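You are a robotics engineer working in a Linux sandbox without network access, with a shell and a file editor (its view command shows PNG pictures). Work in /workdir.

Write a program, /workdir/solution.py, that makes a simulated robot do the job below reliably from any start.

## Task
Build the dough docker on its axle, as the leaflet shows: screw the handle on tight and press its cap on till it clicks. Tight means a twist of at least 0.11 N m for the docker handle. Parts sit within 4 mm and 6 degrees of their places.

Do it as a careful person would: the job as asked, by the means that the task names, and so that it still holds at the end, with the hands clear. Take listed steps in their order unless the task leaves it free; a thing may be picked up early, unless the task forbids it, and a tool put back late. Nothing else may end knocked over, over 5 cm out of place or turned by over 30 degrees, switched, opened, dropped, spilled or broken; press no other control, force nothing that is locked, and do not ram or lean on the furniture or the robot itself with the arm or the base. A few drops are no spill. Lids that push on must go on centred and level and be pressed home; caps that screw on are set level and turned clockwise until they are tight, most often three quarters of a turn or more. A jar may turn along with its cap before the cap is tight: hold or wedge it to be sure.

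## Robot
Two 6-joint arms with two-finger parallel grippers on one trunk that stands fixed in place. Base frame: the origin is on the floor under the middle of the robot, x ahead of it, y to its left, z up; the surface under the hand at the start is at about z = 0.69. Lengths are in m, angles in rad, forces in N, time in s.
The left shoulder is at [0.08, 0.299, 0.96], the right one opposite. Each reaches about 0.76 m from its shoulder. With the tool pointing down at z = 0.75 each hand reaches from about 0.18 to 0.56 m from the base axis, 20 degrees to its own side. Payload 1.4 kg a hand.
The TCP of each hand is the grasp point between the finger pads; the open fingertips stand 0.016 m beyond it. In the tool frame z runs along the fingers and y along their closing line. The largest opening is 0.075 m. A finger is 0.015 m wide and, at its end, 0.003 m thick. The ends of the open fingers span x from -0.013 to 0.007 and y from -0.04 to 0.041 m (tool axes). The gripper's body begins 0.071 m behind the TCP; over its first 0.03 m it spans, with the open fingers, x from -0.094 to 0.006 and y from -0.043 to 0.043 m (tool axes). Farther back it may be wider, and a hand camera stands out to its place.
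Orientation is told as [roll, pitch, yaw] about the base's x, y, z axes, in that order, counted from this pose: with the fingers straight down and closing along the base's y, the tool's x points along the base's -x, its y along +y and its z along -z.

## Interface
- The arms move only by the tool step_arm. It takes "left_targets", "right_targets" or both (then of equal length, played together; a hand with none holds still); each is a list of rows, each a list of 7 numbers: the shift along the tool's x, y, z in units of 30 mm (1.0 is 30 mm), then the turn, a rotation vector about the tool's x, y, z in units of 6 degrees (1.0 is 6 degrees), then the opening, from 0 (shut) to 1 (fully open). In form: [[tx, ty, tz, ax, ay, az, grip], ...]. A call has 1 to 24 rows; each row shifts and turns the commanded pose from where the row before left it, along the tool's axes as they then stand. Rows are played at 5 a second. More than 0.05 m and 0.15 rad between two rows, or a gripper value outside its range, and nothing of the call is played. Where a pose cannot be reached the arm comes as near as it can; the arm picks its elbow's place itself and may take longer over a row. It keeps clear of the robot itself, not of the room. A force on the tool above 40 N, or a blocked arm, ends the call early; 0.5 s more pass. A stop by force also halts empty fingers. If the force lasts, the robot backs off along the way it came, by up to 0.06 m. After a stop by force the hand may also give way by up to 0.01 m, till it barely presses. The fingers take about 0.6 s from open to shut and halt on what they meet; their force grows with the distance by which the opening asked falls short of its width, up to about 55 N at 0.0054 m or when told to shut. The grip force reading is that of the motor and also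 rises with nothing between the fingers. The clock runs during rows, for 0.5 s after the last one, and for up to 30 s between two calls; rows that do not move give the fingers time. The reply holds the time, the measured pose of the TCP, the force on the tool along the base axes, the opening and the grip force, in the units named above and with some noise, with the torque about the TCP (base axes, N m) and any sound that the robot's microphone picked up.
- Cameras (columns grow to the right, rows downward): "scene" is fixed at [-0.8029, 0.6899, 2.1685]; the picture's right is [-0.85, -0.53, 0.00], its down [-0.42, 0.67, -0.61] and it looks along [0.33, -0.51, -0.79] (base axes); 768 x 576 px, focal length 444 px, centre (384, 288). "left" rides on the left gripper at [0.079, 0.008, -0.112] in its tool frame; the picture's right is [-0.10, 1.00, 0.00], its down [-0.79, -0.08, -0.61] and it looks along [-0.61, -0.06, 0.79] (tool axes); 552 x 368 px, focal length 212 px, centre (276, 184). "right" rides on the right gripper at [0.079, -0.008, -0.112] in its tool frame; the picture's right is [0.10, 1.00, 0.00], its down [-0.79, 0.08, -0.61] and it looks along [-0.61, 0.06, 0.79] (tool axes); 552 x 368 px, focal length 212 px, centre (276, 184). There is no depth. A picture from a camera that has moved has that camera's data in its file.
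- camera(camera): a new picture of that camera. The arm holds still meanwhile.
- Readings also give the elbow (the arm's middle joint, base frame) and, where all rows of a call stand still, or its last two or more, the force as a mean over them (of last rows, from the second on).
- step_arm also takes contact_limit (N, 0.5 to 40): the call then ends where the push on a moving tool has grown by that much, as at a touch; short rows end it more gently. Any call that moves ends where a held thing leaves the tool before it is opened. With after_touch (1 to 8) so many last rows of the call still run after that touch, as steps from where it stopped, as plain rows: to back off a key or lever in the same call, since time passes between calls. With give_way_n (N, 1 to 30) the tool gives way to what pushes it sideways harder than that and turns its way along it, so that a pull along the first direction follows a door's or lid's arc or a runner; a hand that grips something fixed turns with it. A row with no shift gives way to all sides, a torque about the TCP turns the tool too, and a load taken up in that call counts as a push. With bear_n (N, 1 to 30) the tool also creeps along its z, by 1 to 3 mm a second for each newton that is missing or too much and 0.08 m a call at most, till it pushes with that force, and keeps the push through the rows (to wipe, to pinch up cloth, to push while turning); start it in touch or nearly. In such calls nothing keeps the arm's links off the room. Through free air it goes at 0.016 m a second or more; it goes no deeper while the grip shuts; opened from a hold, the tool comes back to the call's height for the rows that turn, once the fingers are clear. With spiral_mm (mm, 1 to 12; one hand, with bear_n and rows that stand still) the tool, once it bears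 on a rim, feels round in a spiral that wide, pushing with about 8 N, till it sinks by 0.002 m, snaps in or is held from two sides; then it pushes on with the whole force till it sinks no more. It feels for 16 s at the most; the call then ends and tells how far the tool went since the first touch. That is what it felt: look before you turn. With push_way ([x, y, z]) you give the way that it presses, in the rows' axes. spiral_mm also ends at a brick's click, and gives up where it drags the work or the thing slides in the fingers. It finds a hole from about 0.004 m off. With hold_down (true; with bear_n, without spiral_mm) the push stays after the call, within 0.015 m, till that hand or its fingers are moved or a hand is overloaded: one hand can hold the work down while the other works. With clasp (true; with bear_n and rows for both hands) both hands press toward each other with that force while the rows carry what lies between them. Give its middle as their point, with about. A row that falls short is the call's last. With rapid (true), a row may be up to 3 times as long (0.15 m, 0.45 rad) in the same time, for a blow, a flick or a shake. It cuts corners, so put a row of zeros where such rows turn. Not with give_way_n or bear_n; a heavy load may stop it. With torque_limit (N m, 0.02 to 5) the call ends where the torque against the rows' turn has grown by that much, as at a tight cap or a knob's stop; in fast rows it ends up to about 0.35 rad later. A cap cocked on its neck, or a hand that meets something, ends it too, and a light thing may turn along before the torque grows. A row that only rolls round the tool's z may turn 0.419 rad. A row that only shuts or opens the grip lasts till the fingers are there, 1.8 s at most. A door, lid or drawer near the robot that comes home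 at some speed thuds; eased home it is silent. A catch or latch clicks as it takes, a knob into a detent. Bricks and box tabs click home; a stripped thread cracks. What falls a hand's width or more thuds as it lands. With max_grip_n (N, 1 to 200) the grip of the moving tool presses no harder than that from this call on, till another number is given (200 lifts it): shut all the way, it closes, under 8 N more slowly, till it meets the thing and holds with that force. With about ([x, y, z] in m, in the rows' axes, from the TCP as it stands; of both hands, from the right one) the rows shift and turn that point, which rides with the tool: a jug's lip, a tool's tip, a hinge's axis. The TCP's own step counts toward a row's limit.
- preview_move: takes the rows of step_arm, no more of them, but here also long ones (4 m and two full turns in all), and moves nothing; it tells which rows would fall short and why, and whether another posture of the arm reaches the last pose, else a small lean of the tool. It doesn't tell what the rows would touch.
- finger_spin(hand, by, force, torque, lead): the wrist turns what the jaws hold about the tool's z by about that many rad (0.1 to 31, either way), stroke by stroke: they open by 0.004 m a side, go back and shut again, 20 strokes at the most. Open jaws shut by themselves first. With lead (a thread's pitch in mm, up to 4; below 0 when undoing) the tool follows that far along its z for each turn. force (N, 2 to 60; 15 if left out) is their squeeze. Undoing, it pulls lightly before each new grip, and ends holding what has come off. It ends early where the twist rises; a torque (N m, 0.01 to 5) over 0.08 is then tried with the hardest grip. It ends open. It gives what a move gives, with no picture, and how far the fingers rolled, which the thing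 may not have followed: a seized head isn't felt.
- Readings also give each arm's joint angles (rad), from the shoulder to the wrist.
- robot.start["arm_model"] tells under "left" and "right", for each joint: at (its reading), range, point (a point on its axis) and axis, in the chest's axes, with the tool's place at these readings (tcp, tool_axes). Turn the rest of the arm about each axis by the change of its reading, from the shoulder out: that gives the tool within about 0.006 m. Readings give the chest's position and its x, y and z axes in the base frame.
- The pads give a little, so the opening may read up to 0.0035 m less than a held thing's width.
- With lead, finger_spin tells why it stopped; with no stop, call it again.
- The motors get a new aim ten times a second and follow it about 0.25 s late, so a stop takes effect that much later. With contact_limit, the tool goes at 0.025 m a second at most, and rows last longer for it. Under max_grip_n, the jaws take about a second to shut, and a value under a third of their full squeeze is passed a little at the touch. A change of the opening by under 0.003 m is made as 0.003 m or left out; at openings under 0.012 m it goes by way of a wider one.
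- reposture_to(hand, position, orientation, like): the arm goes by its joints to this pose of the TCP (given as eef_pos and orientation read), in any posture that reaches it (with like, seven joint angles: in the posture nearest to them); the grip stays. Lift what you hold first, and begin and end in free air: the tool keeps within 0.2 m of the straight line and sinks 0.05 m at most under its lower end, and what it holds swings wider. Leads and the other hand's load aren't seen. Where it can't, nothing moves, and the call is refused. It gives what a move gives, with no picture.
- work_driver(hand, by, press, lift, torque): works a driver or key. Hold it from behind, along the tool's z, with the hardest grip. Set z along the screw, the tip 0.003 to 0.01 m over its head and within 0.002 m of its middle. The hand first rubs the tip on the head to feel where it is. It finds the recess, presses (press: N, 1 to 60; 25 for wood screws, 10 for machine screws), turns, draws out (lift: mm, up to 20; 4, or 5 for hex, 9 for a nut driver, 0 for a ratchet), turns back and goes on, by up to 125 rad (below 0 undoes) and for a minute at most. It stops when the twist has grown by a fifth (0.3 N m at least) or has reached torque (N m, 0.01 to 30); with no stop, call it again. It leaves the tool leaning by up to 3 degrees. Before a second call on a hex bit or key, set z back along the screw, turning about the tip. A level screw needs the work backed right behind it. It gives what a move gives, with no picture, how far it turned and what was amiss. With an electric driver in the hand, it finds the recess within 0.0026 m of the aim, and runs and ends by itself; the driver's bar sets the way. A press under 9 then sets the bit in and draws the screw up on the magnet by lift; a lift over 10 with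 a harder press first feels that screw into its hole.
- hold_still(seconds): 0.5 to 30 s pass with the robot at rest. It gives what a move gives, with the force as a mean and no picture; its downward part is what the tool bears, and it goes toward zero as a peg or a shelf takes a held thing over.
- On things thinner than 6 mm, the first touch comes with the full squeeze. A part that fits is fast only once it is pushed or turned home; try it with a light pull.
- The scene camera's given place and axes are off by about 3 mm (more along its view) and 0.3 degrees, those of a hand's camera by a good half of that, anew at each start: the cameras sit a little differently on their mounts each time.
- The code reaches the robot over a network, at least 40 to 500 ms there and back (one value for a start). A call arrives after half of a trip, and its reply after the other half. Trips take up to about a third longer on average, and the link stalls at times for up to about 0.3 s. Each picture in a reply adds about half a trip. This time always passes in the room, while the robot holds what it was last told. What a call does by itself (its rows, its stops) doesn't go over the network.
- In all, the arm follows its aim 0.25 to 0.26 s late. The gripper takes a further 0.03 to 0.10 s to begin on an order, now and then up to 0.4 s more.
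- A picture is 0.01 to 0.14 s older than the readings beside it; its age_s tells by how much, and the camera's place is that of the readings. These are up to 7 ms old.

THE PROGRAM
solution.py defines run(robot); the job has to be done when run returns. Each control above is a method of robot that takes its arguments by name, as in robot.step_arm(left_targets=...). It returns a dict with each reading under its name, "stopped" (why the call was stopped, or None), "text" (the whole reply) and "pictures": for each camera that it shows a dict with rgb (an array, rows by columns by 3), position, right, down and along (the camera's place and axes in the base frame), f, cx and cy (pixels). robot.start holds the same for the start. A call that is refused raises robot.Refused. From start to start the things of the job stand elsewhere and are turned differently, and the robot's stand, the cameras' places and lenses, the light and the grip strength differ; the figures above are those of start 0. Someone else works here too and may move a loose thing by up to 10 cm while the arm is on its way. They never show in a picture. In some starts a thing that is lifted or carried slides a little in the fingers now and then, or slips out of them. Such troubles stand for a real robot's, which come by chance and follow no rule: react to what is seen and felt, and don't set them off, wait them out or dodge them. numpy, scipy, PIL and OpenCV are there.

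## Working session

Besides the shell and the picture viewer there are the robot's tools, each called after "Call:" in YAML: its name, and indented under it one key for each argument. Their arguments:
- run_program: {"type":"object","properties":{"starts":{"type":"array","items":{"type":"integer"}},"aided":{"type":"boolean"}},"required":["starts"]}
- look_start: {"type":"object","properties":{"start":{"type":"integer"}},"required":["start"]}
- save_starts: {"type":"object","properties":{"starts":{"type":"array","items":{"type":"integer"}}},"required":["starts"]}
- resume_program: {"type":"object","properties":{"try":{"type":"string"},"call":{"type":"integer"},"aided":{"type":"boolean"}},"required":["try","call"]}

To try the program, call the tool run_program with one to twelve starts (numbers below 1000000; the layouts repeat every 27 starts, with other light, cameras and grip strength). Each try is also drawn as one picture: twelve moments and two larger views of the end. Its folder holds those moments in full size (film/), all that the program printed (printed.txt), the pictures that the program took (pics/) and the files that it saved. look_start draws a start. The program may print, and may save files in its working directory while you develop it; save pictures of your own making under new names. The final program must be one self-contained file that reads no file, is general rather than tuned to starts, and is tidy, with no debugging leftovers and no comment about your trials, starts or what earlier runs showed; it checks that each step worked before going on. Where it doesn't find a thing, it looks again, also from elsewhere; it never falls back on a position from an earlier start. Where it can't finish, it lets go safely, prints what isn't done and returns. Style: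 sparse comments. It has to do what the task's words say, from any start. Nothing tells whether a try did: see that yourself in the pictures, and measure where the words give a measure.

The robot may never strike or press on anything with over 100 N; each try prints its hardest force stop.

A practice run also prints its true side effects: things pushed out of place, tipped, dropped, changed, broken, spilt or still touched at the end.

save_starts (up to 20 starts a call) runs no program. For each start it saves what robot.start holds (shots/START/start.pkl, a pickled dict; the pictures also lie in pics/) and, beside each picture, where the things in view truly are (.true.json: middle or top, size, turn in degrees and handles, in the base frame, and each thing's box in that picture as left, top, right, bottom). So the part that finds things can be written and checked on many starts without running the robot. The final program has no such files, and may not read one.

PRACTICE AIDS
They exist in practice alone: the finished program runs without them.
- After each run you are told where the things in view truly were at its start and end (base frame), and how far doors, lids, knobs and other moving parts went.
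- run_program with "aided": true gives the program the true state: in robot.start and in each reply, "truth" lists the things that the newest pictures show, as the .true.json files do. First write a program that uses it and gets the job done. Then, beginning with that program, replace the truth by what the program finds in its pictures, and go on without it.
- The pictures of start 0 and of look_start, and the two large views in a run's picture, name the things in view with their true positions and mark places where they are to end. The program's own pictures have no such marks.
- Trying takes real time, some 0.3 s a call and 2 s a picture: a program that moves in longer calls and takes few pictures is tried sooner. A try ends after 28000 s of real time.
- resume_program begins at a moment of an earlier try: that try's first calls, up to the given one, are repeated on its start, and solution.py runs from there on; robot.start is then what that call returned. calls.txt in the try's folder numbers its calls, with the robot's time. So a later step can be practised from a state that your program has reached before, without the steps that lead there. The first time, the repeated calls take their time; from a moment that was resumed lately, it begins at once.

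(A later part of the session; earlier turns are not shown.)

```bash
cd /workdir; cat dev/core.py
```

```text
"""Build the dough docker: thread flanges, wheels and spacers on the axle, screw the handle on, press the cap home."""
import itertools
from collections import Counter
from functools import cached_property

import cv2
import numpy as np
from scipy.spatial.transform import Rotation

BOARD = 0.702
# Heights of the block's top, the axle's collar, its shoulder and its tip.
BLOCK, COLLAR, SHOULDER, TIP = BOARD + np.array([0.045, 0.0725, 0.205, 0.217])
UP = np.array([0.0, 0.0, 1.0])
DOWN = np.diag([-1.0, 1.0, -1.0])
OPENING, TOUCH = 0.075, 4.0


class Trouble(Exception):
    """A step did not work."""


class Dropped(Trouble):
    """The held thing is gone."""

    def __init__(self, kind, place):
        super().__init__(f'the {kind} slipped out of the fingers')
        self.place = place


def rot(v):
    return cv2.Rodrigues(np.asarray(v, float))[0]


def turn_of(R):
    return Rotation.from_matrix(R).as_rotvec()


def cross(a, b):
    return a[..., [1, 2, 0]] * b[..., [2, 0, 1]] - a[..., [2, 0, 1]] * b[..., [1, 2, 0]]


def norm(v):
    return np.linalg.norm(v, axis=-1)


def wrap(angle, period=2 * np.pi):
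    return (angle + period / 2) % period - period / 2


def heading(yaw):
    return np.array([np.cos(yaw), np.sin(yaw), 0.0])


def tool(yaw, lean):
    """Tool axes with a level closing line and the fingers leaning toward the heading."""
    return rot([0, 0, yaw]) @ rot([0, -lean, 0]) @ DOWN


def camera_axes(shot):
    u, _, v = np.linalg.svd(np.array([shot['right'], shot['down'], shot['along']]).T)
    return u @ v


class Arm:
    """One arm: its kinematics, a learnt model of where the hand truly is, and moves that lead the joints' friction."""

    JOINTS = [0, 1, 3, 4, 5, 6]
    FRICTION = np.array([4.5, 22, 15, 17, 13, 15]) * 1e-3
    BACKLASH = np.array([-2.2, -1.2, 0, -0.8, -2.7, -3.3]) * 1e-3
    LEVERS = np.array([1, 1, 1, 0.2, 0.2, 0.2])
    TERMS = 54

    def __init__(self, robot, side):
        self.robot, self.side = robot, side
        start = robot.start
        model = start['arm_model'][side]
        chest, origin = np.array(start['chest axes']).T, np.array(start['chest position'])
        self.zero = np.array(model['at'])[self.JOINTS]
        self.limits = np.array(model['range'])[self.JOINTS]
        self.points = np.array(model['point'])[self.JOINTS] @ chest.T + origin
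        axes = np.array(model['axis'])[self.JOINTS] @ chest.T
        self.axes = axes / norm(axes)[:, None]
        self.tcp = chest @ np.array(model['tcp']) + origin
        self.tcp_axes = rot(turn_of(chest @ np.array(model['tool_axes']).T))
        shot = start['pictures'][side]
        self.eye = (np.array(shot['position']) - self.tcp) @ self.tcp_axes
        self.eye_axes = self.tcp_axes.T @ camera_axes(shot)
        self.base = self.points[0]
        self.theta = np.zeros(self.TERMS)
        self.band = self.FRICTION.copy()
        self.q, self.play = self.zero.copy(), np.zeros(6)
        self.grip, self.held, self.covered, self.clicks = 1.0, None, [None], 0
        self.read(start)
        self.restart()
        self.trace = []  #D

    def restart(self):
        """Take the command to be where the arm is."""
        self.aim, self.sag, self.way = self.q, np.zeros(6), np.zeros(6)

    def chain(self, q):
        """Tool pose, Jacobian and joint places for the readings q."""
        R, t = np.eye(3), np.zeros(3)
        points, axes = np.empty((6, 3)), np.empty((6, 3))
        for i in range(6):
            points[i], axes[i] = R @ self.points[i] + t, R @ self.axes[i]
            R = R @ rot(self.axes[i] * (q[i] - self.zero[i]))
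            t = points[i] - R @ self.points[i]
        p = R @ self.tcp + t
        return p, R @ self.tcp_axes, np.vstack([cross(axes, p - points).T, axes.T]), points

    def model(self, q, play=0.0):
        """True tool pose, Jacobian, true camera pose and that pose's change with each learnt term."""
        p, R, J, P = self.chain(q)
        masses = np.array([1.0, 1.0, 0.4, 0.35, 0.6])
        centres = np.array([(P[1] + P[2]) / 2, (P[2] + P[3]) / 2, P[4], P[5], p + R @ [-0.04, 0, -0.09]])
        arms = np.triu(np.ones((6, 6)))[:, 1:, None] * (centres - P[:, None])
        load = 9.81 * (J[3:].T * cross(masses @ arms, -UP)).sum(1)
        swing = q - [0, 0.7, 1.4, 0.8, 1.57, 0]
        terms = np.array([np.full(6, 0.04), 0.01 * load, 0.002 * play * np.ones(6), 0.015 * swing, 0.01 * swing ** 2])
        p, R, J, P = self.chain(q + self.BACKLASH * play + (terms * self.theta[:30].reshape(5, 6)).sum(0))
        links = np.array([P[2] - P[1], P[3] - P[2], p - P[3]])
        eye, eye_axes = p + R @ self.eye, R @ self.eye_axes
        shifts = np.vstack([0.008 * np.eye(3), 0.003 * R.T, 0.007 * links])
        turns = np.vstack([0.012 * np.eye(3), 0.012 * R.T, 0.03 * links])
        pivots = np.vstack([[P[0]] * 3, [p] * 3, P[1:4]])
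        body = np.vstack([np.hstack([shifts, 0 * shifts]), np.hstack([cross(turns, p - pivots), turns])]).T
        spin = 0.003 * eye_axes.T
        mount = np.vstack([np.hstack([0.0015 * eye_axes.T, 0 * spin]), np.hstack([cross(spin, p - eye), spin])]).T
        twist = body @ self.theta[30:48]
        p, R = p + twist[:3], rot(twist[3:]) @ R
        eye_axes = R @ self.eye_axes
        eye = p + R @ self.eye + 0.0015 * eye_axes @ self.theta[48:51]
        eye_axes = eye_axes @ rot(0.003 * self.theta[51:])
        return p, R, J, eye, eye_axes, np.hstack([J * row for row in terms] + [body, mount])

    def pose(self):
        return self.model(self.q, self.play)[:2]

    def place_of(self, point):
        p, R = self.pose()
        return p + R @ point

    def yaw(self):
        R = self.pose()[1]
        return np.arctan2(-R[0, 1], R[1, 1])

    def invert(self, p, R, q, forward, margin):
        q = np.array(q, float)
        low, high = self.limits[:, 0] + margin, self.limits[:, 1] - margin
        low[2] = 0.35
        for _ in range(25):
            at, axes, J = forward(q)[:3]
            error = self.LEVERS * np.r_[p - at, cv2.Rodrigues(R @ axes.T)[0].ravel()]
            if norm(error) < 2e-5:
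                break
            J = J * self.LEVERS[:, None]
            step = J.T @ np.linalg.solve(J @ J.T + 2e-5 * np.eye(6), error)
            moved = np.clip(q + step * min(1, 0.5 / np.abs(step).max()), low, high)
            if np.abs(moved - q).max() < 2e-5:
                break
            q = moved
        return q, norm(error)

    def solve(self, p, R, seed=None):
        """Readings that truly put the hand at this pose, or None."""
        if seed is None:
            out = p - self.base
            seed = np.array([np.arctan2(out[1], out[0]) * self.axes[0, 2], 0.7, 1.4, 0.8, 1.57, 0])
            seed, miss = self.invert(p, R, seed, self.chain, 0.0)
            if miss > 0.02:
                return None
        q, miss = self.invert(p, R, seed, self.model, 0.04)
        return q if miss < 3e-4 and q[2] > 0.42 else None

    def ease(self, q):
        """How far a posture is from a stretched elbow and from the joints' limits, scaled like a clearance."""
        if q is None:
            return -1.0
        return min(0.08 * (q[2] - 0.5), 0.2 * (np.min([q - self.limits[:, 0], self.limits[:, 1] - q]) - 0.05))

    def blend(self, p, R):
        """The coarse joint readings, refined by a reading of the tool's pose."""
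        at, axes, J, _ = self.chain(self.joints)
        J = J * self.LEVERS[:, None]
        return self.joints + np.linalg.solve(J.T @ J + 0.02 * np.eye(6), J.T @ (self.LEVERS * np.r_[p - at, turn_of(R @ axes.T)]))

    def read(self, reply):
        side = self.side
        self.joints = np.array(reply[side + '_joint angles'])[self.JOINTS]
        q = self.blend(reply[side + '_eef_pos'], Rotation.from_euler('xyz', reply[side + '_orientation']).as_matrix() @ DOWN)
        self.play = np.clip(self.play + (q - self.q) / 0.003, -1, 1)
        self.q, self.reply = q, reply
        self.width = reply[side + '_width']
        self.force = np.array(reply[side + '_contact_force'])
        self.torque = np.array(reply[side + '_ft_torque'])

    def rows(self, aims, grip):
        """step_arm rows that take the commanded pose through these joint aims."""
        rows, last = [], self.aim + self.sag
        p, R = self.chain(last)[:2]
        for aim in aims + self.sag:
            at, axes = self.chain(aim)[:2]
            parts = int(max(norm(at - p) / 0.04, norm(turn_of(R.T @ axes)) / 0.13)) + 1
            for k in range(1, parts + 1):
                at, axes = self.chain(last + (aim - last) * k / parts)[:2]
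                rows.append([*map(float, (at - p) @ R / 0.03), *map(float, turn_of(R.T @ axes) / np.radians(6)), grip])
                p, R = at, axes
            last = aim
        return rows

    def send(self, rows, **options):
        for first in range(0, len(rows), 24):
            try:
                self.read(self.robot.step_arm(**{self.side + '_targets': rows[first:first + 24]}, **options))
            except self.robot.Refused as refusal:
                raise Trouble(f'a move was refused ({refusal})') from None
            self.clicks += any('heard' in line and ('snap' in line or 'click' in line) for line in self.reply['text'].splitlines())
            stopped = self.reply['stopped'] or 'out of reach' in self.reply['text']
            if stopped:
                self.restart()
            if self.held and self.width < 0.6 * WIDTHS[self.held.kind]:
                kind, self.held = self.held.kind, None
                raise Dropped(kind, self.pose()[0])
            if stopped:
                return False
        return True

    def follow(self, path, rest=3, firm=1.0, pressing=False, **options):
        """Take the readings along a joint path; the command runs ahead of each joint by its friction band."""
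        aims, last, lead = [], self.q, np.clip(self.aim - self.q, -self.band, self.band)
        for q in path:
            ahead = np.where(np.abs(q - last) > 3e-4, np.sign(q - last), 0)
            reverse = (ahead != 0) & (ahead * lead < firm * self.band)
            if not aims and reverse.any():
                aims += [last + np.where(reverse, share * firm * self.band * ahead, lead) for share in (0.5, 1)]
            lead = np.where(reverse, firm * self.band * ahead, lead)
            aims.append(q + lead)
            last = q
        before, rows, self.aim = self.q, self.rows(aims + aims[-1:] * rest, self.grip), aims[-1]
        if not self.send(rows, **options):
            return False
        if pressing or self.force[2] > TOUCH:
            self.way = np.zeros(6)
        else:
            self.learn(self.q - before, np.sign(lead))
        return True

    def learn(self, moved, way):
        """A joint that has slid lies at the edge of its friction band, and one that has turned back shows its width."""
        slid = moved * way > 0.002
        change = 0.3 * (slid & (way == -self.way)) * ((self.aim - self.q) * way - self.band) / 2
        self.band = np.clip(self.band + change, 0.6 * self.FRICTION, 1.8 * self.FRICTION)
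        excess = slid * (self.aim - self.q - way * self.band)
        self.aim, self.sag, self.way = self.aim - excess, self.sag + excess, np.where(slid, way, self.way)

    def line(self, p, R, step=0.008, seed=None):
        """Joint path along the straight line from the present true pose, or None."""
        q = self.q if seed is None else seed
        at, axes = self.model(q)[:2]
        turn = turn_of(R @ axes.T)
        count = int(max(norm(p - at) / step, norm(turn) / (5 * step))) + 1
        path = []
        for k in np.arange(1, count + 1) / count:
            q = self.solve(at + k * (p - at), rot(k * turn) @ axes, q)
            if q is None:
                return None
            path.append(q)
        return path

    def glide(self, p, R, step=0.008, **options):
        path = self.line(p, R, step)
        if path is None:
            raise Trouble('a place is out of reach')
        return self.follow(path, **options)

    def move(self, p, R, step=0.008):
        """Go straight to a pose in free air."""
        for _ in range(3):
            if not self.glide(p, R, step):
                raise Trouble('the hand was stopped')
            if norm(self.pose()[0] - p) < 0.008:
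                return
        raise Trouble('the hand falls short')

    def nudge(self, shift, kick=np.zeros(3), **options):
        """A small shift made with the three big joints; returns the way of each that stayed stuck."""
        before, step = self.q, np.linalg.solve(self.model(self.q)[2][:3, :3], shift)
        step[np.abs(step) < 0.0012] = 0
        stride = np.r_[step + kick * (kick * step > 0), 0, 0, 0]
        self.follow([before + stride * share for share in (0.35, 0.7, 1)], rest=1, firm=0.9, **options)
        return np.sign(step) * ((self.q - before)[:3] * np.sign(step) < 0.3 * np.abs(step))

    def centre(self, point, aim, within=0.001):
        """Bring a point of the tool onto the aim, to within so much sideways, and keep just clear of what it touches."""
        kick = np.zeros(3)
        for _ in range(9):
            if self.force[2] > TOUCH:
                aim = np.r_[aim[:2], max(aim[2], self.place_of(point)[2] + 0.0015)]
            error = aim - self.place_of(point)
            if norm(error[:2]) < within and abs(error[2]) < 1.5 * within:
                break
            stuck = self.nudge(error, kick)
            kick = np.abs(stuck) * kick + 0.2 * self.band[:3] * stuck
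        return norm((aim - self.place_of(point))[:2])

    def sink(self, point, aim):
        """Feel the way down with a point of the tool; False where it comes to bear on something above the aim."""
        at, limit = self.place_of(point), np.clip(self.force[2] + 3, TOUCH - 0.5, TOUCH + 1.5)
        z = at[2]
        while at[2] > aim[2]:
            z, aside, before = z - 0.003, (aim - at)[:2], at
            self.nudge(np.r_[aside * (norm(aside) > 0.001), z - at[2]], pressing=True)
            at = self.place_of(point)
            self.trace.append('%.1f/%.1f/%.1f/%.1f' % (1e3 * norm((at - aim)[:2]), 1e3 * (at - aim)[2], 1e3 * (at[2] - z), self.force[2]))  #D
            if before[2] - at[2] < 0.001 and at[2] - z > (0.003 if self.force[2] > limit else 0.015):
                self.follow([self.q], rest=1, pressing=True)
                self.trace.append('eased %.1f/%.1f/%.1f' % (1e3 * norm((self.place_of(point) - aim)[:2]), 1e3 * (self.place_of(point) - aim)[2], self.force[2]))  #D
                return False
        return True

    def fingertip(self):
        """The lowest corner of the fingers, in the tool's frame."""
        corners = np.vstack([(Picture.FINGER[:3] + [0, self.width / 2, 0]) * [1, sign, 1] for sign in (-1, 1)])
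        return corners[np.argmin(corners @ self.pose()[1][2])]

    def push(self, force):
        """Press straight down with this force, then ease off."""
        for newtons in (force, 1):
            way = [float(x) for x in -self.pose()[1][2]]
            self.send([[0.0] * 6 + [self.grip]] * 8, bear_n=newtons, push_way=way)
        self.restart()

    def jaws(self, width, **options):
        self.grip = float(np.clip(width / OPENING, 0, 1))
        self.send([[0.0] * 6 + [self.grip]] * 2, **options)

    def release(self, width):
        self.held = None
        self.jaws(width)

    def shoot(self):
        shot = self.robot.camera(camera=self.side)['pictures'][self.side]
        R = camera_axes(shot) @ self.eye_axes.T
        return Picture(shot, self, self.blend(shot['position'] - R @ self.eye, R))
```

```bash
cd /workdir; cat dev/job.py | head -420
```

```text
STACK = ['flange'] + ['wheel', 'spacer'] * 6 + ['wheel', 'flange']
# Opening that the fingers read round each thing, and where it lies between them.
WIDTHS = {'wheel': 0.0328, 'flange': 0.0385, 'spacer': 0.0248, 'cap': 0.0245, 'handle': 0.0253}
PINCH, CLASP = np.array([0.0005, 0, 0.0135]), np.array([-0.004, 0, 0.0])
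PERIODS = {'wheel': PIN_PITCH, 'handle': np.pi / 2, 'mounted': np.pi / 2}
SEATED, CROWN = TIP - 0.007, SHOULDER + 0.07
FINGERTIPS, TWIST = np.array([0.003, 0, 0.017]), 0.18
# How far off the axis a thing rests on its rim.
RIMS = {'flange': 0.011, 'handle': 0.0075, 'cap': 0.0045}
LIFT, LEANS = 0.055 * UP, (-0.1, 0.72)
ROOMY, TIGHT = 0.016, 0.007


def half(kind):
    return 0.035 if kind == 'handle' else SHAPES[kind][2] / 2


def radius_of(kind):
    return 0.018 if kind == 'handle' else reach_of(kind)


def opening(kind):
    return {'wheel': 0.0405, 'handle': 0.052}.get(kind) or WIDTHS[kind] + 0.013


def grip_point(kind):
    return CLASP if kind == 'handle' else PINCH


def bearing(arm, p):
    return np.arctan2(*(p - arm.base)[1::-1])


def snap(kind, yaw, spin):
    """The nearest yaw at which the fingers meet a wheel between its pins, or the handle on its flats."""
    if kind not in PERIODS:
        return yaw
    return yaw + wrap(spin + (kind == 'wheel') * PIN_PITCH / 2 - yaw, PERIODS[kind])


class Held:
    """A thing in the fingers: its middle and axes in the tool's frame, with its x along the hand's heading."""

    def __init__(self, kind, p, axes):
        self.kind, self.p, self.axes, self.first = kind, p, axes, None

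    def balls(self):
        ends = (-0.02, 0.02) if self.kind == 'handle' else (0.0,)
        return np.array([[*(self.p + z * self.axes[:, 2]), radius_of(self.kind)] for z in ends])

    def hull(self):
        return self.p + circle(radius_of(self.kind) + 0.003, (-half(self.kind) - 0.002, half(self.kind) + 0.002)) @ self.axes.T

    def lean(self):
        return np.arctan2(-self.axes[0, 2], -self.axes[2, 2])

    def carry(self, p, yaw):
        """The tool pose that holds the thing level at p, as far as the hand can lean."""
        R = rot([0, 0, yaw]) @ self.axes.T @ rot([0, self.lean() - np.clip(self.lean(), *LEANS), 0])
        return p - R @ self.p, R


class Eyes:
    """Finds the things and keeps the map of them up to date."""

    SURVEY = [(0.35, 0.27, 1.0, 0, 0.15), (0.1, 0.36, 0.99, 0.4, 0.4), (-0.3, 0.25, 0.98, -0.3, 0.05), (-0.45, 0.36, 0.99, 0.4, 0.4),
              (-0.85, 0.3, 1.0, -0.2, 0.2), (-0.8, 0.4, 1.0, 0.5, 0.45), (-0.4, 0.33, 0.99, -0.6, 0.35)]

    def __init__(self, arms, room):
        self.arms, self.room, self.map = arms, room, Map(arms)
        self.tip, self.top = None, COLLAR

    def axis(self, z):
        return np.r_[self.tip.p[:2], z]

    def solid(self, picture, mark, spin=None):
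        if picture.shows(mark.p) and norm(mark.p - picture.p) < 0.5:
            find = Outline(picture, mark.kind, mark.p, reach=0.008, spin=spin)
            self.note('   solid', mark.kind, find.misfit, find.uv - picture.pixels(mark.p))  #D
            if find.misfit < (0.5 if mark.kind in PERIODS else 0.42):
                return [find]
        return []

    def look(self, arm, target=None, most=6):
        """Take a picture, fit the map to it and return what it shows of each mark."""
        picture = arm.shoot()
        finds, block = [], self.room.block
        if arm.held:
            self.inspect(arm, picture)
            picture.hide(picture.tcp + arm.held.hull() @ picture.tool.T)
        if self.tip:
            finds += self.solid(picture, self.tip, None if self.tip is target else self.tip.spin)
            if self.tip.kind == 'mounted':
                picture.hide(self.axis(0) + circle(0.02, (SHOULDER, CROWN + 0.012)))
            if self.top > COLLAR:
                picture.hide(self.axis(0) + circle(PIN_RADIUS + 0.003, (COLLAR - 0.002, self.top + 0.002)))
            finds += self.solid(picture, block, block.spin)
            picture.hide(self.axis(0) + circle(0.008, (BLOCK, TIP + 0.002)))
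            picture.hide(block.p + square(0.039, 0.001, (0.001, -0.043)) @ rot([0, 0, block.spin]).T)
        for mark in self.map.of('handle'):
            finds += self.solid(picture, mark, None if mark is target else mark.spin)
        parts = find_parts(picture, most, target.p if target else None)
        if target and target.kind in SHAPES:
            find = Find(picture, target.kind, target.p, reach=0.009)
            self.note('   target', find.misfit, find.misfit < 5 and (find.plausible(0.88), find.uv - picture.pixels(target.p)))  #D
            if find.plausible(0.88):
                parts = [find] + [f for f in parts if norm(f.p - find.p) > 0.015]
        finds += [f for f in parts if self.tip or f.misfit < 0.64]
        pairs = self.map.match(picture, finds)
        for i, find in enumerate(finds):
            if i not in pairs and find.kind in SHAPES and find.misfit < 0.64:
                pairs[i] = self.map.add(find.kind, find.p)
                self.note('   new', find.kind, find.p, find.misfit)  #D
        for i, mark in pairs.items():
            self.map.record(picture, mark, finds[i])
        self.map.keep(picture)
        self.note('look', arm.side, len(finds), len(pairs), picture.error.std() if pairs else '')  #D
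        return {mark: finds[i] for i, mark in pairs.items()}

    def inspect(self, arm, picture):
        """Measure how the thing lies in the fingers now."""
        held, p, R = arm.held, picture.tcp, picture.tool
        if held.kind == 'handle':
            start, axes = held.first or (held.p, held.axes)
            find = Outline(picture, 'handle', p + R @ start, R @ axes, reach=0.02, spin=0.0, hinge=R[:, 1])
        else:
            find = Find(picture, held.kind, p + R @ held.p, R @ held.axes, spin=PIN_PITCH / 2)
        self.note('   held', find.misfit, ((find.p - p) @ R - held.p) @ held.axes * 1e3, turn_of(held.axes.T @ R.T @ find.up)[1], find.spin, 'w', arm.width, self.truth(find.p))  #D
        held.p, held.axes = (find.p - p) @ R, R.T @ find.up
        if held.kind == 'wheel':
            held.axes = held.axes @ rot([0, 0, wrap(find.spin - PIN_PITCH / 2, PIN_PITCH)])
        held.first = held.first or (held.p, held.axes)

    def stacked(self, arm, kind, below):
        """Whether this part now lies on top of the stack."""
        picture, top = arm.shoot(), self.top + 2 * half(kind)
        if 'spacer' in (kind, below):
            rings = [ring[ring @ (picture.p - self.axis(top)) > 0] for ring in (circle(0.009, [0], 24), circle(0.0125, [0], 24) - 0.003 * UP)]
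            blue = max(np.mean(picture.warmth_at(self.axis(top if kind == 'spacer' else self.top) + ring) < BLUE) for ring in rings[:1 + (kind == 'spacer')])
            self.note('stacked', kind, blue, self.truth(self.axis(top - half(kind))))  #D
            return (blue > 0.4) == (kind == 'spacer')
        picture.hide(self.axis(0) + circle(0.0055, (top, TIP)))
        find = Find(picture, kind, self.axis(top - half(kind)), reach=0.003)
        self.note('stacked', kind, find.misfit, (find.p - self.tip.p)[:2] * 1e3, self.truth(self.axis(top - half(kind))))  #D
        return find.misfit < 0.88 and norm((find.p - self.tip.p)[:2]) < 0.005

    def mounted(self, arm, bottom):
        """Whether the handle stands on the axle; from now on it marks the axis."""
        old = self.tip
        self.tip = self.map.add('mounted', self.axis(bottom + 0.035), (0.003, 0.003, 0.001))
        old.here = False
        if self.tip in self.look(arm, self.tip):
            self.room.posts['axle'] = (self.tip.p, 0.018, CROWN + 0.005)
            return True
        self.tip.here, self.tip, old.here = False, old, True
        return False

    def survey(self):
        for arm in self.arms:
            self.room.travel(arm, np.r_[arm.q[0], Room.TUCKED, 1.57, 0])
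            self.room.park(arm)
        for arm, side in zip(self.arms, (1, -1)):
            for way, out, z, turn, lean in self.SURVEY:
                q = arm.solve(np.r_[(arm.base + out * heading(side * way))[:2], z], tool(side * (way + turn), lean))
                if q is not None:
                    self.room.travel(arm, q)
                    self.look(arm, most=40)
            self.room.park(arm)
        self.map.adjust(2)
        pictures = self.map.pictures
        block = self.locate(pictures, 'block', *scan(pictures, 'rod', BLOCK, circle(0.03, [0], 6)))
        self.tip = block and self.locate(pictures, 'tip', np.r_[block.p[:2], TIP], 1.0)
        if not self.tip:
            raise Trouble('the axle was not found')
        self.room.block = block
        self.room.posts['axle'] = (self.tip.p, 0.012, TIP)
        self.find_handle(pictures)

    def locate(self, pictures, kind, p, score):
        """A new mark for a solid, if the pictures agree on it."""
        finds = [(picture, Outline(picture, kind, p, reach=0.008, spin=0.0 if kind == 'tip' else None))
                 for picture in pictures if score > 0.05 and picture.shows(p) and norm(p - picture.p) < 0.55]
        self.note('locate', kind, p, score, [(round(float(f.misfit), 2), *map(float, (f.p - p)[:2].round(3))) for _, f in finds])  #D
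        finds = [(picture, f) for picture, f in finds if f.misfit < (0.5 if kind == 'handle' else 0.42)]
        if len(finds) < 2:
            return None
        mark = self.map.add(kind, p)
        for picture, find in finds:
            self.map.record(picture, mark, find)
        mark.spin = np.angle(sum(np.exp(4j * f.spin) for _, f in finds)) / 4
        self.map.adjust(3)
        return mark

    def find_handle(self, pictures):
        taken = [(m.p, 0.06 if m.kind == 'block' else 0.022) for m in self.map.marks if m.here]
        mark = self.locate(pictures, 'handle', *scan(pictures, 'handle', BOARD + 0.035, np.outer([-0.025, 0, 0.02], UP), taken))
        if mark:
            self.room.posts['handle'] = (mark.p, 0.018, BOARD + 0.07)

    def view(self, arm, p, turn=0.0):
        """Look at a place from near by, if this arm can."""
        for distance, lean, aside in itertools.product((0.25, 0.35), (0.15, 0.3, 0.45, 0.6), (turn, turn + 0.5, turn - 0.5)):
            yaw = bearing(arm, p) + aside
            R = tool(yaw, lean)
            q = arm.solve(p - distance * tool(yaw, lean + 0.3)[:, 2] - R @ arm.eye, R)
            if arm.ease(q) > ROOMY and self.room.clearance(arm, q, but=['arm']) > 0.025:
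                self.room.park(self.arms[arm is self.arms[0]])
                self.room.travel(arm, q)
                self.look(arm, most=40)
                return True
        return False

    def search(self, kind, count, near):
        """Look round, beginning near this place, until the map holds so many of a kind; False if it never does."""
        block = self.room.block
        places = [np.r_[block.p[:2], BOARD] + rot([0, 0, block.spin]) @ [x, y, 0] for x in (-0.1, 0.13) for y in (-0.36, -0.14, 0.14, 0.36)]
        for p, turn in itertools.product([np.r_[near[:2], BOARD]] + sorted(places, key=lambda p: norm(p - near)), (0.4, -0.4)):
            if len(self.map.of(kind)) >= count:
                break
            self.note('search', kind, p)  #D
            if any(self.view(arm, p, turn) for arm in sorted(self.arms, key=lambda a: norm(p - a.base))) and kind == 'handle':
                self.find_handle(self.map.pictures[-3:])
        return len(self.map.of(kind)) >= count

    def forget(self, mark):
        mark.here = False
        self.room.posts.pop(mark.kind, None)


class Job:
    """The steps of the leaflet. The left hand builds; either hand brings things within its reach."""

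    def __init__(self, robot):
        self.left, self.right = self.arms = [Arm(robot, 'left'), Arm(robot, 'right')]
        self.room = Room(self.arms)
        self.eyes = Eyes(self.arms, self.room)
        self.map, self.staged, self.lost = self.eyes.map, None, None
        self.due = Counter(['handle', 'cap'] + STACK)
        self.note = self.eyes.note = robot.note  #D
        self.eyes.truth = self.truth = robot.truth_near  #D

    def trace(self, arm, what):  #D
        self.note(what, ' '.join(arm.trace)); arm.trace = []  #D
  #D
    def leeway(self, arm, mark, R):
        """How much room the open hand has round a thing on the board, and straight up from there."""
        kind, p = mark.kind, mark.p - R @ grip_point(mark.kind)
        low = arm.solve(p, R)
        high = None if low is None else arm.solve(p + LIFT, R, low)
        if high is None:
            return -1.0
        but = ['arm', 'handle'] if kind == 'handle' else ['arm']
        (gap, heights), (upper, _) = [self.room.gaps(arm, q, opening(kind), but) for q in (low, high)]
        balls = hand_balls(opening(kind))
        gap, centres = np.minimum(gap, upper), p + balls[:, :3] @ R.T
        for other in self.map.marks:
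            if other.here and other is not mark and other.kind in SHAPES:
                beside = norm(centres[:, :2] - other.p[:2]) - reach_of(other.kind)
                gap[:len(balls)] = np.minimum(gap[:len(balls)], outside(beside, centres[:, 2] - BOARD - 0.012) - balls[:, 3] + 0.004)
        gap[:6] += 0.008
        sight = self.room.fixed(np.linspace(mark.p, p + R @ arm.eye, 8)[1:], ['handle'])
        return min(gap.min(), heights[6:len(balls)].min() + 0.008, sight.min() + 0.006, arm.ease(low), arm.ease(high))

    def stance(self, arm, mark, lean):
        """The most room for taking a thing at this lean, and the yaw that gives it."""
        best, ahead = (-1.0, None), bearing(arm, mark.p)
        if norm((mark.p - arm.base)[:2]) < 0.55 + 0.15 * lean:
            for yaw in dict.fromkeys(round(snap(mark.kind, ahead + 0.16 * k, mark.spin), 4) for k in sorted(range(-12, 13), key=abs)):
                best = max(best, (self.leeway(arm, mark, tool(yaw, lean)), yaw), key=lambda b: b[0])
                if best[0] > 0.02:
                    break
        return best

    def plan(self, mark):
        """The room there is for taking a thing, and with which arm, yaw and lean."""
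        left, right, lean = self.left, self.right, self.lean_for(mark.kind)
        options = [(left, lean), (left, lean + 0.1), (right, 0.35), (left, 0.3), (right, 0.5), (left, 0.6), (right, 0.2),
                   (right, 0.6), (left, 0.7), (left, 0.15), (right, 0.7), (left, 0.0), (right, 0.05)]
        best = (-1.0,)
        for arm, lean in options:
            gap, yaw = self.stance(arm, mark, lean)
            best = max(best, (gap, arm, yaw, lean), key=lambda b: b[0])
            if gap > ROOMY:
                break
        self.note('plan', mark.kind, mark.p, best[0], best[1:] and (best[1].side, *map(float, best[2:])))  #D
        return best

    def over_axle(self, held):
        """A yaw at which the left hand can do its work on the axle with this grip, or None."""
        arm, eyes = self.left, self.eyes
        if not 0.2 < held.lean() < 0.72:
            return None
        ahead = bearing(arm, eyes.tip.p)
        if held.kind == 'handle':
            yaws, turns, heights = ahead + np.pi / 4 + np.array([0, -0.15, 0.15, -0.3]), (0.15, -0.8, -1.75), (TIP + 0.06, TIP + 0.02)
        else:
            yaws = [snap('wheel', ahead - 0.25, self.room.block.spin) + k * PIN_PITCH for k in (0, 1, -1)]
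            turns, heights = (0,), (TIP + 0.1, TIP + 0.05) if held.kind == 'cap' else (TIP + 0.035, TIP - 0.065)
        for yaw in yaws:
            postures = (arm.solve(*held.carry(eyes.axis(z), yaw + turn)) for z in heights for turn in turns)
            if all(arm.ease(q) > 0.012 and self.room.gaps(arm, q, 0.06, ['arm', 'axle', 'stack'])[0].min() > 0.012 for q in postures):
                return yaw
        return None

    def lean_for(self, kind):
        for lean in (0.38, 0.45, 0.52, 0.59):
            if self.over_axle(Held(kind, grip_point(kind), tool(0, lean - 0.04).T)) is not None:
                return lean
        return 0.65

    def sight(self, arm, mark, touch=None):
        """Where the thing lies as seen from the hand."""
        find = self.eyes.look(arm, mark).get(mark)
        if not find:
            self.eyes.forget(mark)
            self.lost = mark.p
            raise Trouble(f'the {mark.kind} is not where it was')
        if touch: self.note('touch', touch.excess()[0] * 1e3)  #D
        excess = self.map.feel(touch) if touch else 0.0
        if touch: self.note('  left', excess * 1e3)  #D
        return self.map.pictures[-1].hit(find.uv, mark.p[2] + excess)

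    def straddle(self, arm, mark, yaw, lean):
        """Bring the open fingers down round a thing: a touch tells the height, a look the place."""
        kind, point, wheel = mark.kind, grip_point(mark.kind), mark.kind == 'wheel'
        p, clear = self.sight(arm, mark), {'wheel': 0.009, 'handle': 0.0}.get(kind, 0.005) * UP
        R = tool(snap(kind, yaw, mark.spin), lean)
        for height in (0.02, 0.003) + 0.006 * wheel * np.ones(2):
            arm.glide(p - R @ point + clear + height * UP, R, step=0.004 + height / 5)
            self.note('down', (arm.place_of(point) - p) * 1e3, arm.force)  #D
            arm.centre(point, p + clear + height * UP, 0.002)
        if kind == 'handle':
            p = self.sight(arm, mark)
            arm.centre(point, p)
            return p
        landed = not arm.sink(point, p - 0.008 * UP)
        self.trace(arm, 'land')  #D
        touch = landed and Touch(arm, arm.fingertip(), BOARD + 2 * half(kind) * wheel)
        if wheel:
            arm.nudge(0.003 * UP)
            arm.jaws(opening(kind))
            landed = False
        p = self.sight(arm, mark, touch)
        for _ in range(3):
            self.note('landed', landed, (arm.place_of(point) - p) * 1e3, arm.force, self.truth(p))  #D
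            if landed and norm((arm.place_of(point) - p)[:2]) < 0.0018:
                break
            arm.centre(point, p + clear)
            landed = not arm.sink(point, p - 0.006 * UP)
            self.trace(arm, 'land')  #D
        return p

    def pick(self, mark, arm, yaw, lean):
        kind, R = mark.kind, tool(yaw, lean)
        self.room.park(self.arms[arm is self.left])
        mark.failures += 1
        arm.grip = (0.018 if kind == 'wheel' else opening(kind)) / OPENING
        self.room.travel(arm, arm.solve(mark.p - R @ grip_point(kind) + LIFT, R))
        p = self.straddle(arm, mark, yaw, lean)
        arm.jaws(0, max_grip_n=35)
        self.note('shut', arm.width, (arm.place_of(grip_point(kind)) - p) * 1e3, arm.force)  #D
        if abs(arm.width - WIDTHS[kind]) > 0.002:
            raise Trouble(f'the {kind} was not gripped well')
        self.eyes.forget(mark)
        at, R = arm.pose()
        arm.held = Held(kind, (p - at) @ R * [1, 0, 1], R.T @ rot([0, 0, arm.yaw()]))
        self.rise(arm)
        self.eyes.look(arm)

    def rise(self, arm, lift=LIFT):
        """Take the hand straight up, or else up and back toward its shoulder."""
        p, R = arm.pose()
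        goals = [p + lift - back * heading(bearing(arm, p)) for back in (0, 0.004, 0.01, 0.02)]
        arm.move(next((goal for goal in goals if arm.line(goal, R)), goals[0]), R)

    def free_spot(self, arm):
        """A mark on the board where this hand can set its load down and the left can take it well; and the yaw for that."""
        held, block = arm.held, self.room.block
        grid = np.mgrid[-0.15:0.151:0.02, -0.38:0.381:0.02, 0:1].reshape(3, -1).T @ rot([0, 0, block.spin]).T
        spots = grid + np.r_[block.p[:2], BOARD + half(held.kind)]
        for mark in self.map.marks:
            if mark.here and mark is not self.eyes.tip:
                spots = spots[norm((spots - mark.p)[:, :2]) > radius_of(held.kind) + (0.08 if mark is block else radius_of(mark.kind) + 0.022)]
        cost = 0.3 * norm(spots - arm.pose()[0]) + sum(np.abs(norm((spots - a.base)[:, :2]) - 0.42) for a in (arm, self.left))
        if self.staged:
            cost -= norm(spots - self.staged.p) < 0.012
        best, lean = (TIGHT, None), self.lean_for(held.kind)
        for p in spots[np.argsort(cost)][:120]:
            mark = Mark(held.kind, p, (0.004, 0.004, 2e-4))
            mark.spin = snap(held.kind, 0, 0) + bearing(self.left, p)
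            gap, yaw = self.stance(arm, mark, np.clip(held.lean(), *LEANS))
            if gap > best[0]:
                best = max(best, (min(gap, self.stance(self.left, mark, lean)[0]), (mark, yaw)), key=lambda b: b[0])
            if best[0] > 0.02:
                break
        if not best[1]:
            raise Trouble('no free place to set a thing down')
        self.note('put', best[1][0].p, best[1][1], best[0])  #D
        return best[1]

    def put(self, arm):
        held = arm.held
        mark, yaw = self.free_spot(arm)
        self.room.park(self.arms[arm is self.left])
        self.room.travel(arm, arm.solve(*held.carry(mark.p + LIFT, yaw)))
        self.eyes.look(arm)
        arm.glide(*held.carry(mark.p + 0.01 * UP, yaw), step=0.006)
        arm.sink(held.p, mark.p - 0.01 * UP)
        self.trace(arm, 'set')  #D
        self.staged = self.map.add(held.kind, np.r_[arm.place_of(held.p)[:2], mark.p[2]], mark.spread)
        self.staged.spin = mark.spin
        arm.release(opening(held.kind))
        self.rise(arm)
        if held.kind == 'handle':
            self.room.posts['handle'] = (self.staged.p, 0.018, BOARD + 0.07)
        self.sight(arm, self.staged)

    def choose(self, kind):
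```

```bash
cd /workdir; sed -n 420,700p dev/job.py
```

```text
    def choose(self, kind):
        """The thing of this kind to take next, with its plan."""
        if self.lost is not None or not self.map.of(kind):
            self.eyes.search(kind, self.due[kind], self.eyes.tip.p if self.lost is None else self.lost)
            self.lost = None
        if not self.map.of(kind):
            raise Trouble(f'no {kind} was found')
        best = (-1.0,)
        for mark in sorted(self.map.of(kind), key=lambda m: (m.failures, m is not self.staged, norm(m.p - self.eyes.tip.p))):
            gap, *plan = self.plan(mark)
            best = max(best, (gap, mark, *plan), key=lambda b: b[0])
            if gap > ROOMY:
                break
        if best[0] < TIGHT:
            raise Trouble(f'a {kind} cannot be reached')
        return best[1:]

    def fetch(self, kind):
        """Get a thing of this kind into the left hand; returns the yaw for the work on the axle."""
        for _ in range(3):
            mark, arm, yaw, lean = self.choose(kind)
            self.pick(mark, arm, yaw, lean)
            yaw = self.over_axle(arm.held) if arm is self.left else None
            if yaw is not None:
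                return yaw
            self.put(arm)
        raise Trouble(f'the {kind} could not be brought to the axle')

    def hover(self, yaw, top, aside):
        """Hold the thing over the axle, so far ahead and to the left of it, with its underside just over this height."""
        arm, eyes, held = self.left, self.eyes, self.left.held
        low, shift = top + half(held.kind) + 0.006, rot([0, 0, yaw]) @ np.r_[aside, 0]
        if norm(arm.place_of(held.p) - eyes.axis(low)) > 0.04:
            self.room.travel(arm, arm.solve(*held.carry(eyes.axis(low + 0.025), yaw)))
        else:
            self.rise(arm, 0.008 * UP)
            arm.move(*held.carry(eyes.axis(low + 0.025), yaw))
        eyes.look(arm)
        arm.move(*held.carry(eyes.axis(low) + shift, yaw), step=0.005)
        eyes.look(arm)
        miss = arm.centre(held.p, eyes.axis(low) + shift)
        self.note('hover', miss * 1e3, aside, eyes.tip.p)  #D
        return eyes.axis(top + half(held.kind)) + shift

    def gauge(self, yaw, top):
        """Rest the held thing's rim on top of the axle; returns the height that the model gives for its underside there."""
        arm, held = self.left, self.left.held
        if arm.sink(held.p, self.hover(yaw, top, (0, RIMS[held.kind])) - 0.009 * UP):
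            raise Trouble('the top of the axle was not felt')
        self.trace(arm, 'gauge')  #D
        touch = Touch(arm, held.p - half(held.kind) * held.axes[:, 2], top)
        self.note('gauged', touch.excess()[0] * 1e3)  #D
        if held.kind == 'flange':
            self.map.feel(touch)
        return top + touch.excess()[0]

    def mate(self, yaw, top, depth):
        """Slip the held thing over the top of the axle, at least this deep."""
        arm = self.left
        for aside in ((0, 0), (0.0025, 0), (-0.0025, 0), (0, 0.002), (0, -0.002), (0.005, 0), (-0.005, 0)):
            aim = self.hover(yaw, top, aside) - depth * UP
            free = arm.sink(arm.held.p, aim)
            self.trace(arm, 'mate')  #D
            if free:
                return aim
        raise Trouble(f'the {arm.held.kind} does not go on')

    def back_off(self, width):
        """Let go and draw the hand back from the axle."""
        arm = self.left
        arm.release(width)
        p, R = arm.pose()
        if norm((p - self.eyes.tip.p)[:2]) < 0.035:
            arm.move(p - 0.05 * heading(arm.yaw()) + 0.015 * UP, R)

    def slide_on(self, yaw):
        """Put the held part over the tip and take it down as far as the hand can follow."""
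        arm, held, eyes = self.left, self.left.held, self.eyes
        if eyes.top == COLLAR:
            self.gauge(yaw, TIP)
        aim = np.r_[self.mate(yaw, TIP, 0.01)[:2], max(eyes.top + half(held.kind) + 0.006, TIP - 0.062)]
        R = arm.pose()[1]
        arm.glide(aim - R @ held.p, R, step=0.004, pressing=True)
        self.note('lower', aim[2], (arm.place_of(held.p) - aim) * 1e3, arm.force)  #D
        self.back_off(opening(held.kind))

    def thread(self, kind, below):
        arm, eyes = self.left, self.eyes
        yaw, sure = self.fetch(kind), True
        try:
            self.slide_on(yaw)
        except Dropped as trouble:
            if norm((trouble.place - eyes.tip.p)[:2]) > 0.04:
                raise
            self.note('DROPPED', trouble, arm.place_of(PINCH))  #D
            self.back_off(opening(kind))
            R, sure = tool(yaw, self.lean_for(kind)), False
            self.room.travel(arm, arm.solve(eyes.axis(max(eyes.top + 0.025, TIP - 0.045)) - 0.05 * heading(yaw) - R @ PINCH, R))
        seen, known = eyes.stacked(arm, kind, below), len(self.map.of(kind))
        if not (sure and seen) and (eyes.search(kind, max(known + 1, self.due[kind]), eyes.tip.p) or not (sure or seen)):
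            raise Trouble(f'the {kind} is not on the axle')
        self.due[kind] -= 1
        eyes.top += 2 * half(kind)
        self.room.posts['stack'] = (eyes.tip.p, PIN_RADIUS, eyes.top)

    def swing(self, grip, z, yaw, **options):
        """Take the hand round the axle to this yaw; False where the twist stops it."""
        arm = self.left
        path, start = [arm.q], arm.yaw()
        for turn in np.linspace(0, wrap(yaw - start), int(abs(wrap(yaw - start)) / 0.09) + 2)[1:]:
            path.append(arm.solve(*grip.carry(self.eyes.axis(z), start + turn), path[-1]))
            if path[-1] is None:
                raise Trouble('the hand cannot go round the axle')
        return arm.follow(path[1:], rest=2, **options)

    def seat_handle(self):
        arm = self.left
        yaw = self.fetch('handle')
        aim = self.mate(yaw, self.gauge(yaw, TIP), 0.004)
        arm.sink(arm.held.p, aim - 0.008 * UP)
        self.trace(arm, 'seat')  #D
        self.swing(arm.held, arm.place_of(arm.held.p)[2] - 0.001, yaw - np.pi / 2, pressing=True, torque_limit=TWIST)
        self.note('first stroke', arm.place_of(arm.held.p), arm.yaw(), arm.force, arm.torque)  #D
        self.back_off(opening('handle'))
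        if not self.eyes.mounted(arm, SEATED):
            self.lost = self.eyes.tip.p
            raise Trouble('the handle did not stay on the axle')
        self.note('seated', self.eyes.tip.p, self.eyes.tip.spin, self.truth(self.eyes.tip.p))  #D

    def tighten(self):
        arm, eyes = self.left, self.eyes
        grip = Held('handle', CLASP, tool(0, self.lean_for('handle')).T)
        first, z, stops = self.over_axle(grip), SEATED + 0.034, 0
        if first is None:
            raise Trouble('the hand cannot go round the axle')
        yaw = snap('handle', first - np.pi / 4 + 0.15, eyes.tip.spin)
        p, R = grip.carry(eyes.axis(z), yaw)
        arm.grip = opening('handle') / OPENING
        self.room.travel(arm, arm.solve(p - 0.05 * heading(yaw) + 0.015 * UP, R))
        arm.move(p, R)
        for _ in range(40):
            arm.centre(CLASP, eyes.axis(z), 0.003)
            arm.jaws(0, max_grip_n=35)
            if abs(arm.width - WIDTHS['handle']) > 0.003:
                raise Trouble('the handle was not gripped well')
            start = arm.yaw()
            free = self.swing(grip, z, min(first - np.pi / 2, start - 0.3), pressing=True, torque_limit=TWIST)
            stops = 0 if free else stops + 1 if start - arm.yaw() < 0.2 else 1
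            self.note('stroke', start, arm.yaw(), stops, (arm.place_of(CLASP) - eyes.axis(z)) * 1e3, arm.width, arm.force, arm.torque)  #D
            arm.release(opening('handle'))
            if stops == 2:
                break
            self.swing(grip, z, snap('handle', first - np.pi / 4 + 0.15, arm.yaw()))
        else:
            raise Trouble('the handle does not get tight')
        self.back_off(opening('handle'))
        if not eyes.mounted(arm, SHOULDER):
            raise Trouble('the handle is not seen on the axle')
        self.note('tight', eyes.tip.p, eyes.tip.spin, self.truth(eyes.tip.p))  #D

    def fit_cap(self):
        arm = self.left
        yaw = self.fetch('cap')
        self.mate(yaw, self.gauge(yaw, CROWN), 0.003)
        self.clicks = arm.clicks
        arm.push(15)
        self.note('pushed', arm.clicks - self.clicks, arm.place_of(arm.held.p), arm.force)  #D
        self.back_off(opening('cap'))
        picture = arm.shoot()  #D
        self.note('cap', self.truth(self.eyes.axis(CROWN)))  #D
        self.room.posts['axle'] = (self.eyes.tip.p, 0.018, CROWN + 0.006)

    def press_cap(self):
        arm, eyes = self.left, self.eyes
        tips = Held('cap', FINGERTIPS, tool(0, self.lean_for('cap')).T)
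        for force in (15, 19, 23):
            if arm.clicks > self.clicks:
                return
            p, R = tips.carry(eyes.axis(CROWN + 0.012), self.over_axle(tips))
            arm.grip = 0.0
            self.room.travel(arm, arm.solve(p + 0.02 * UP, R))
            eyes.look(arm)
            arm.move(p, R, step=0.005)
            arm.centre(FINGERTIPS, eyes.axis(CROWN + 0.01))
            arm.push(force)
            self.note('pressed', arm.clicks - self.clicks, arm.place_of(FINGERTIPS), arm.force)  #D
            arm.move(p + 0.02 * UP, R)
        if arm.clicks == self.clicks:
            raise Trouble('the cap did not click')

    def recover(self):
        """Get both hands empty and into free air."""
        for arm in self.arms:
            p, R = arm.pose()
            close = self.eyes.tip and norm((p - self.eyes.tip.p)[:2]) < 0.035
            if arm.held:
                clear = self.room.posts['axle'][2] + half(arm.held.kind) + 0.025 if close else BOARD + half(arm.held.kind) + 0.04
                if p[2] < clear:
                    self.rise(arm, (clear + 0.013 - p[2]) * UP)
                self.put(arm)
            elif close:
                self.back_off(0.055)
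            elif p[2] < BOARD + 0.06:
                arm.release(arm.width + 0.008 if arm.grip < 0.01 and arm.width > 0.01 else max(arm.width, 0.015))
                self.rise(arm)

    def attempt(self, step, *what):
        for tries in range(8):
            try:
                if tries:
                    self.recover()
                return step(*what)
            except Trouble as trouble:
                self.note('TROUBLE', trouble)  #D
                last = trouble
                if isinstance(trouble, Dropped):
                    self.lost = trouble.place
        raise last

    def build(self):
        self.eyes.survey()
        for m in self.map.marks: self.note(m.kind, m.hits, m.p, m.spin, self.truth(m.p))  #D
        for kind, count in self.due.items():
            self.eyes.search(kind, count, self.eyes.tip.p)
        for kind, below in zip(STACK, [None] + STACK):
            self.attempt(self.thread, kind, below)
        for step in (self.seat_handle, self.tighten, self.fit_cap, self.press_cap):
            self.attempt(step)
        for arm in self.arms:
            self.room.park(arm)


def run(robot):
    robot = Rec(robot)  #D
    job = Job(robot)
    try:
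        job.build()
    except Trouble as trouble:
        print(f'Not done: {trouble}.')
    except Exception:  #D
        import traceback; robot.note(traceback.format_exc())  #D
    robot.note('END'); robot.save(); print(' ' * 2500)  #D
```

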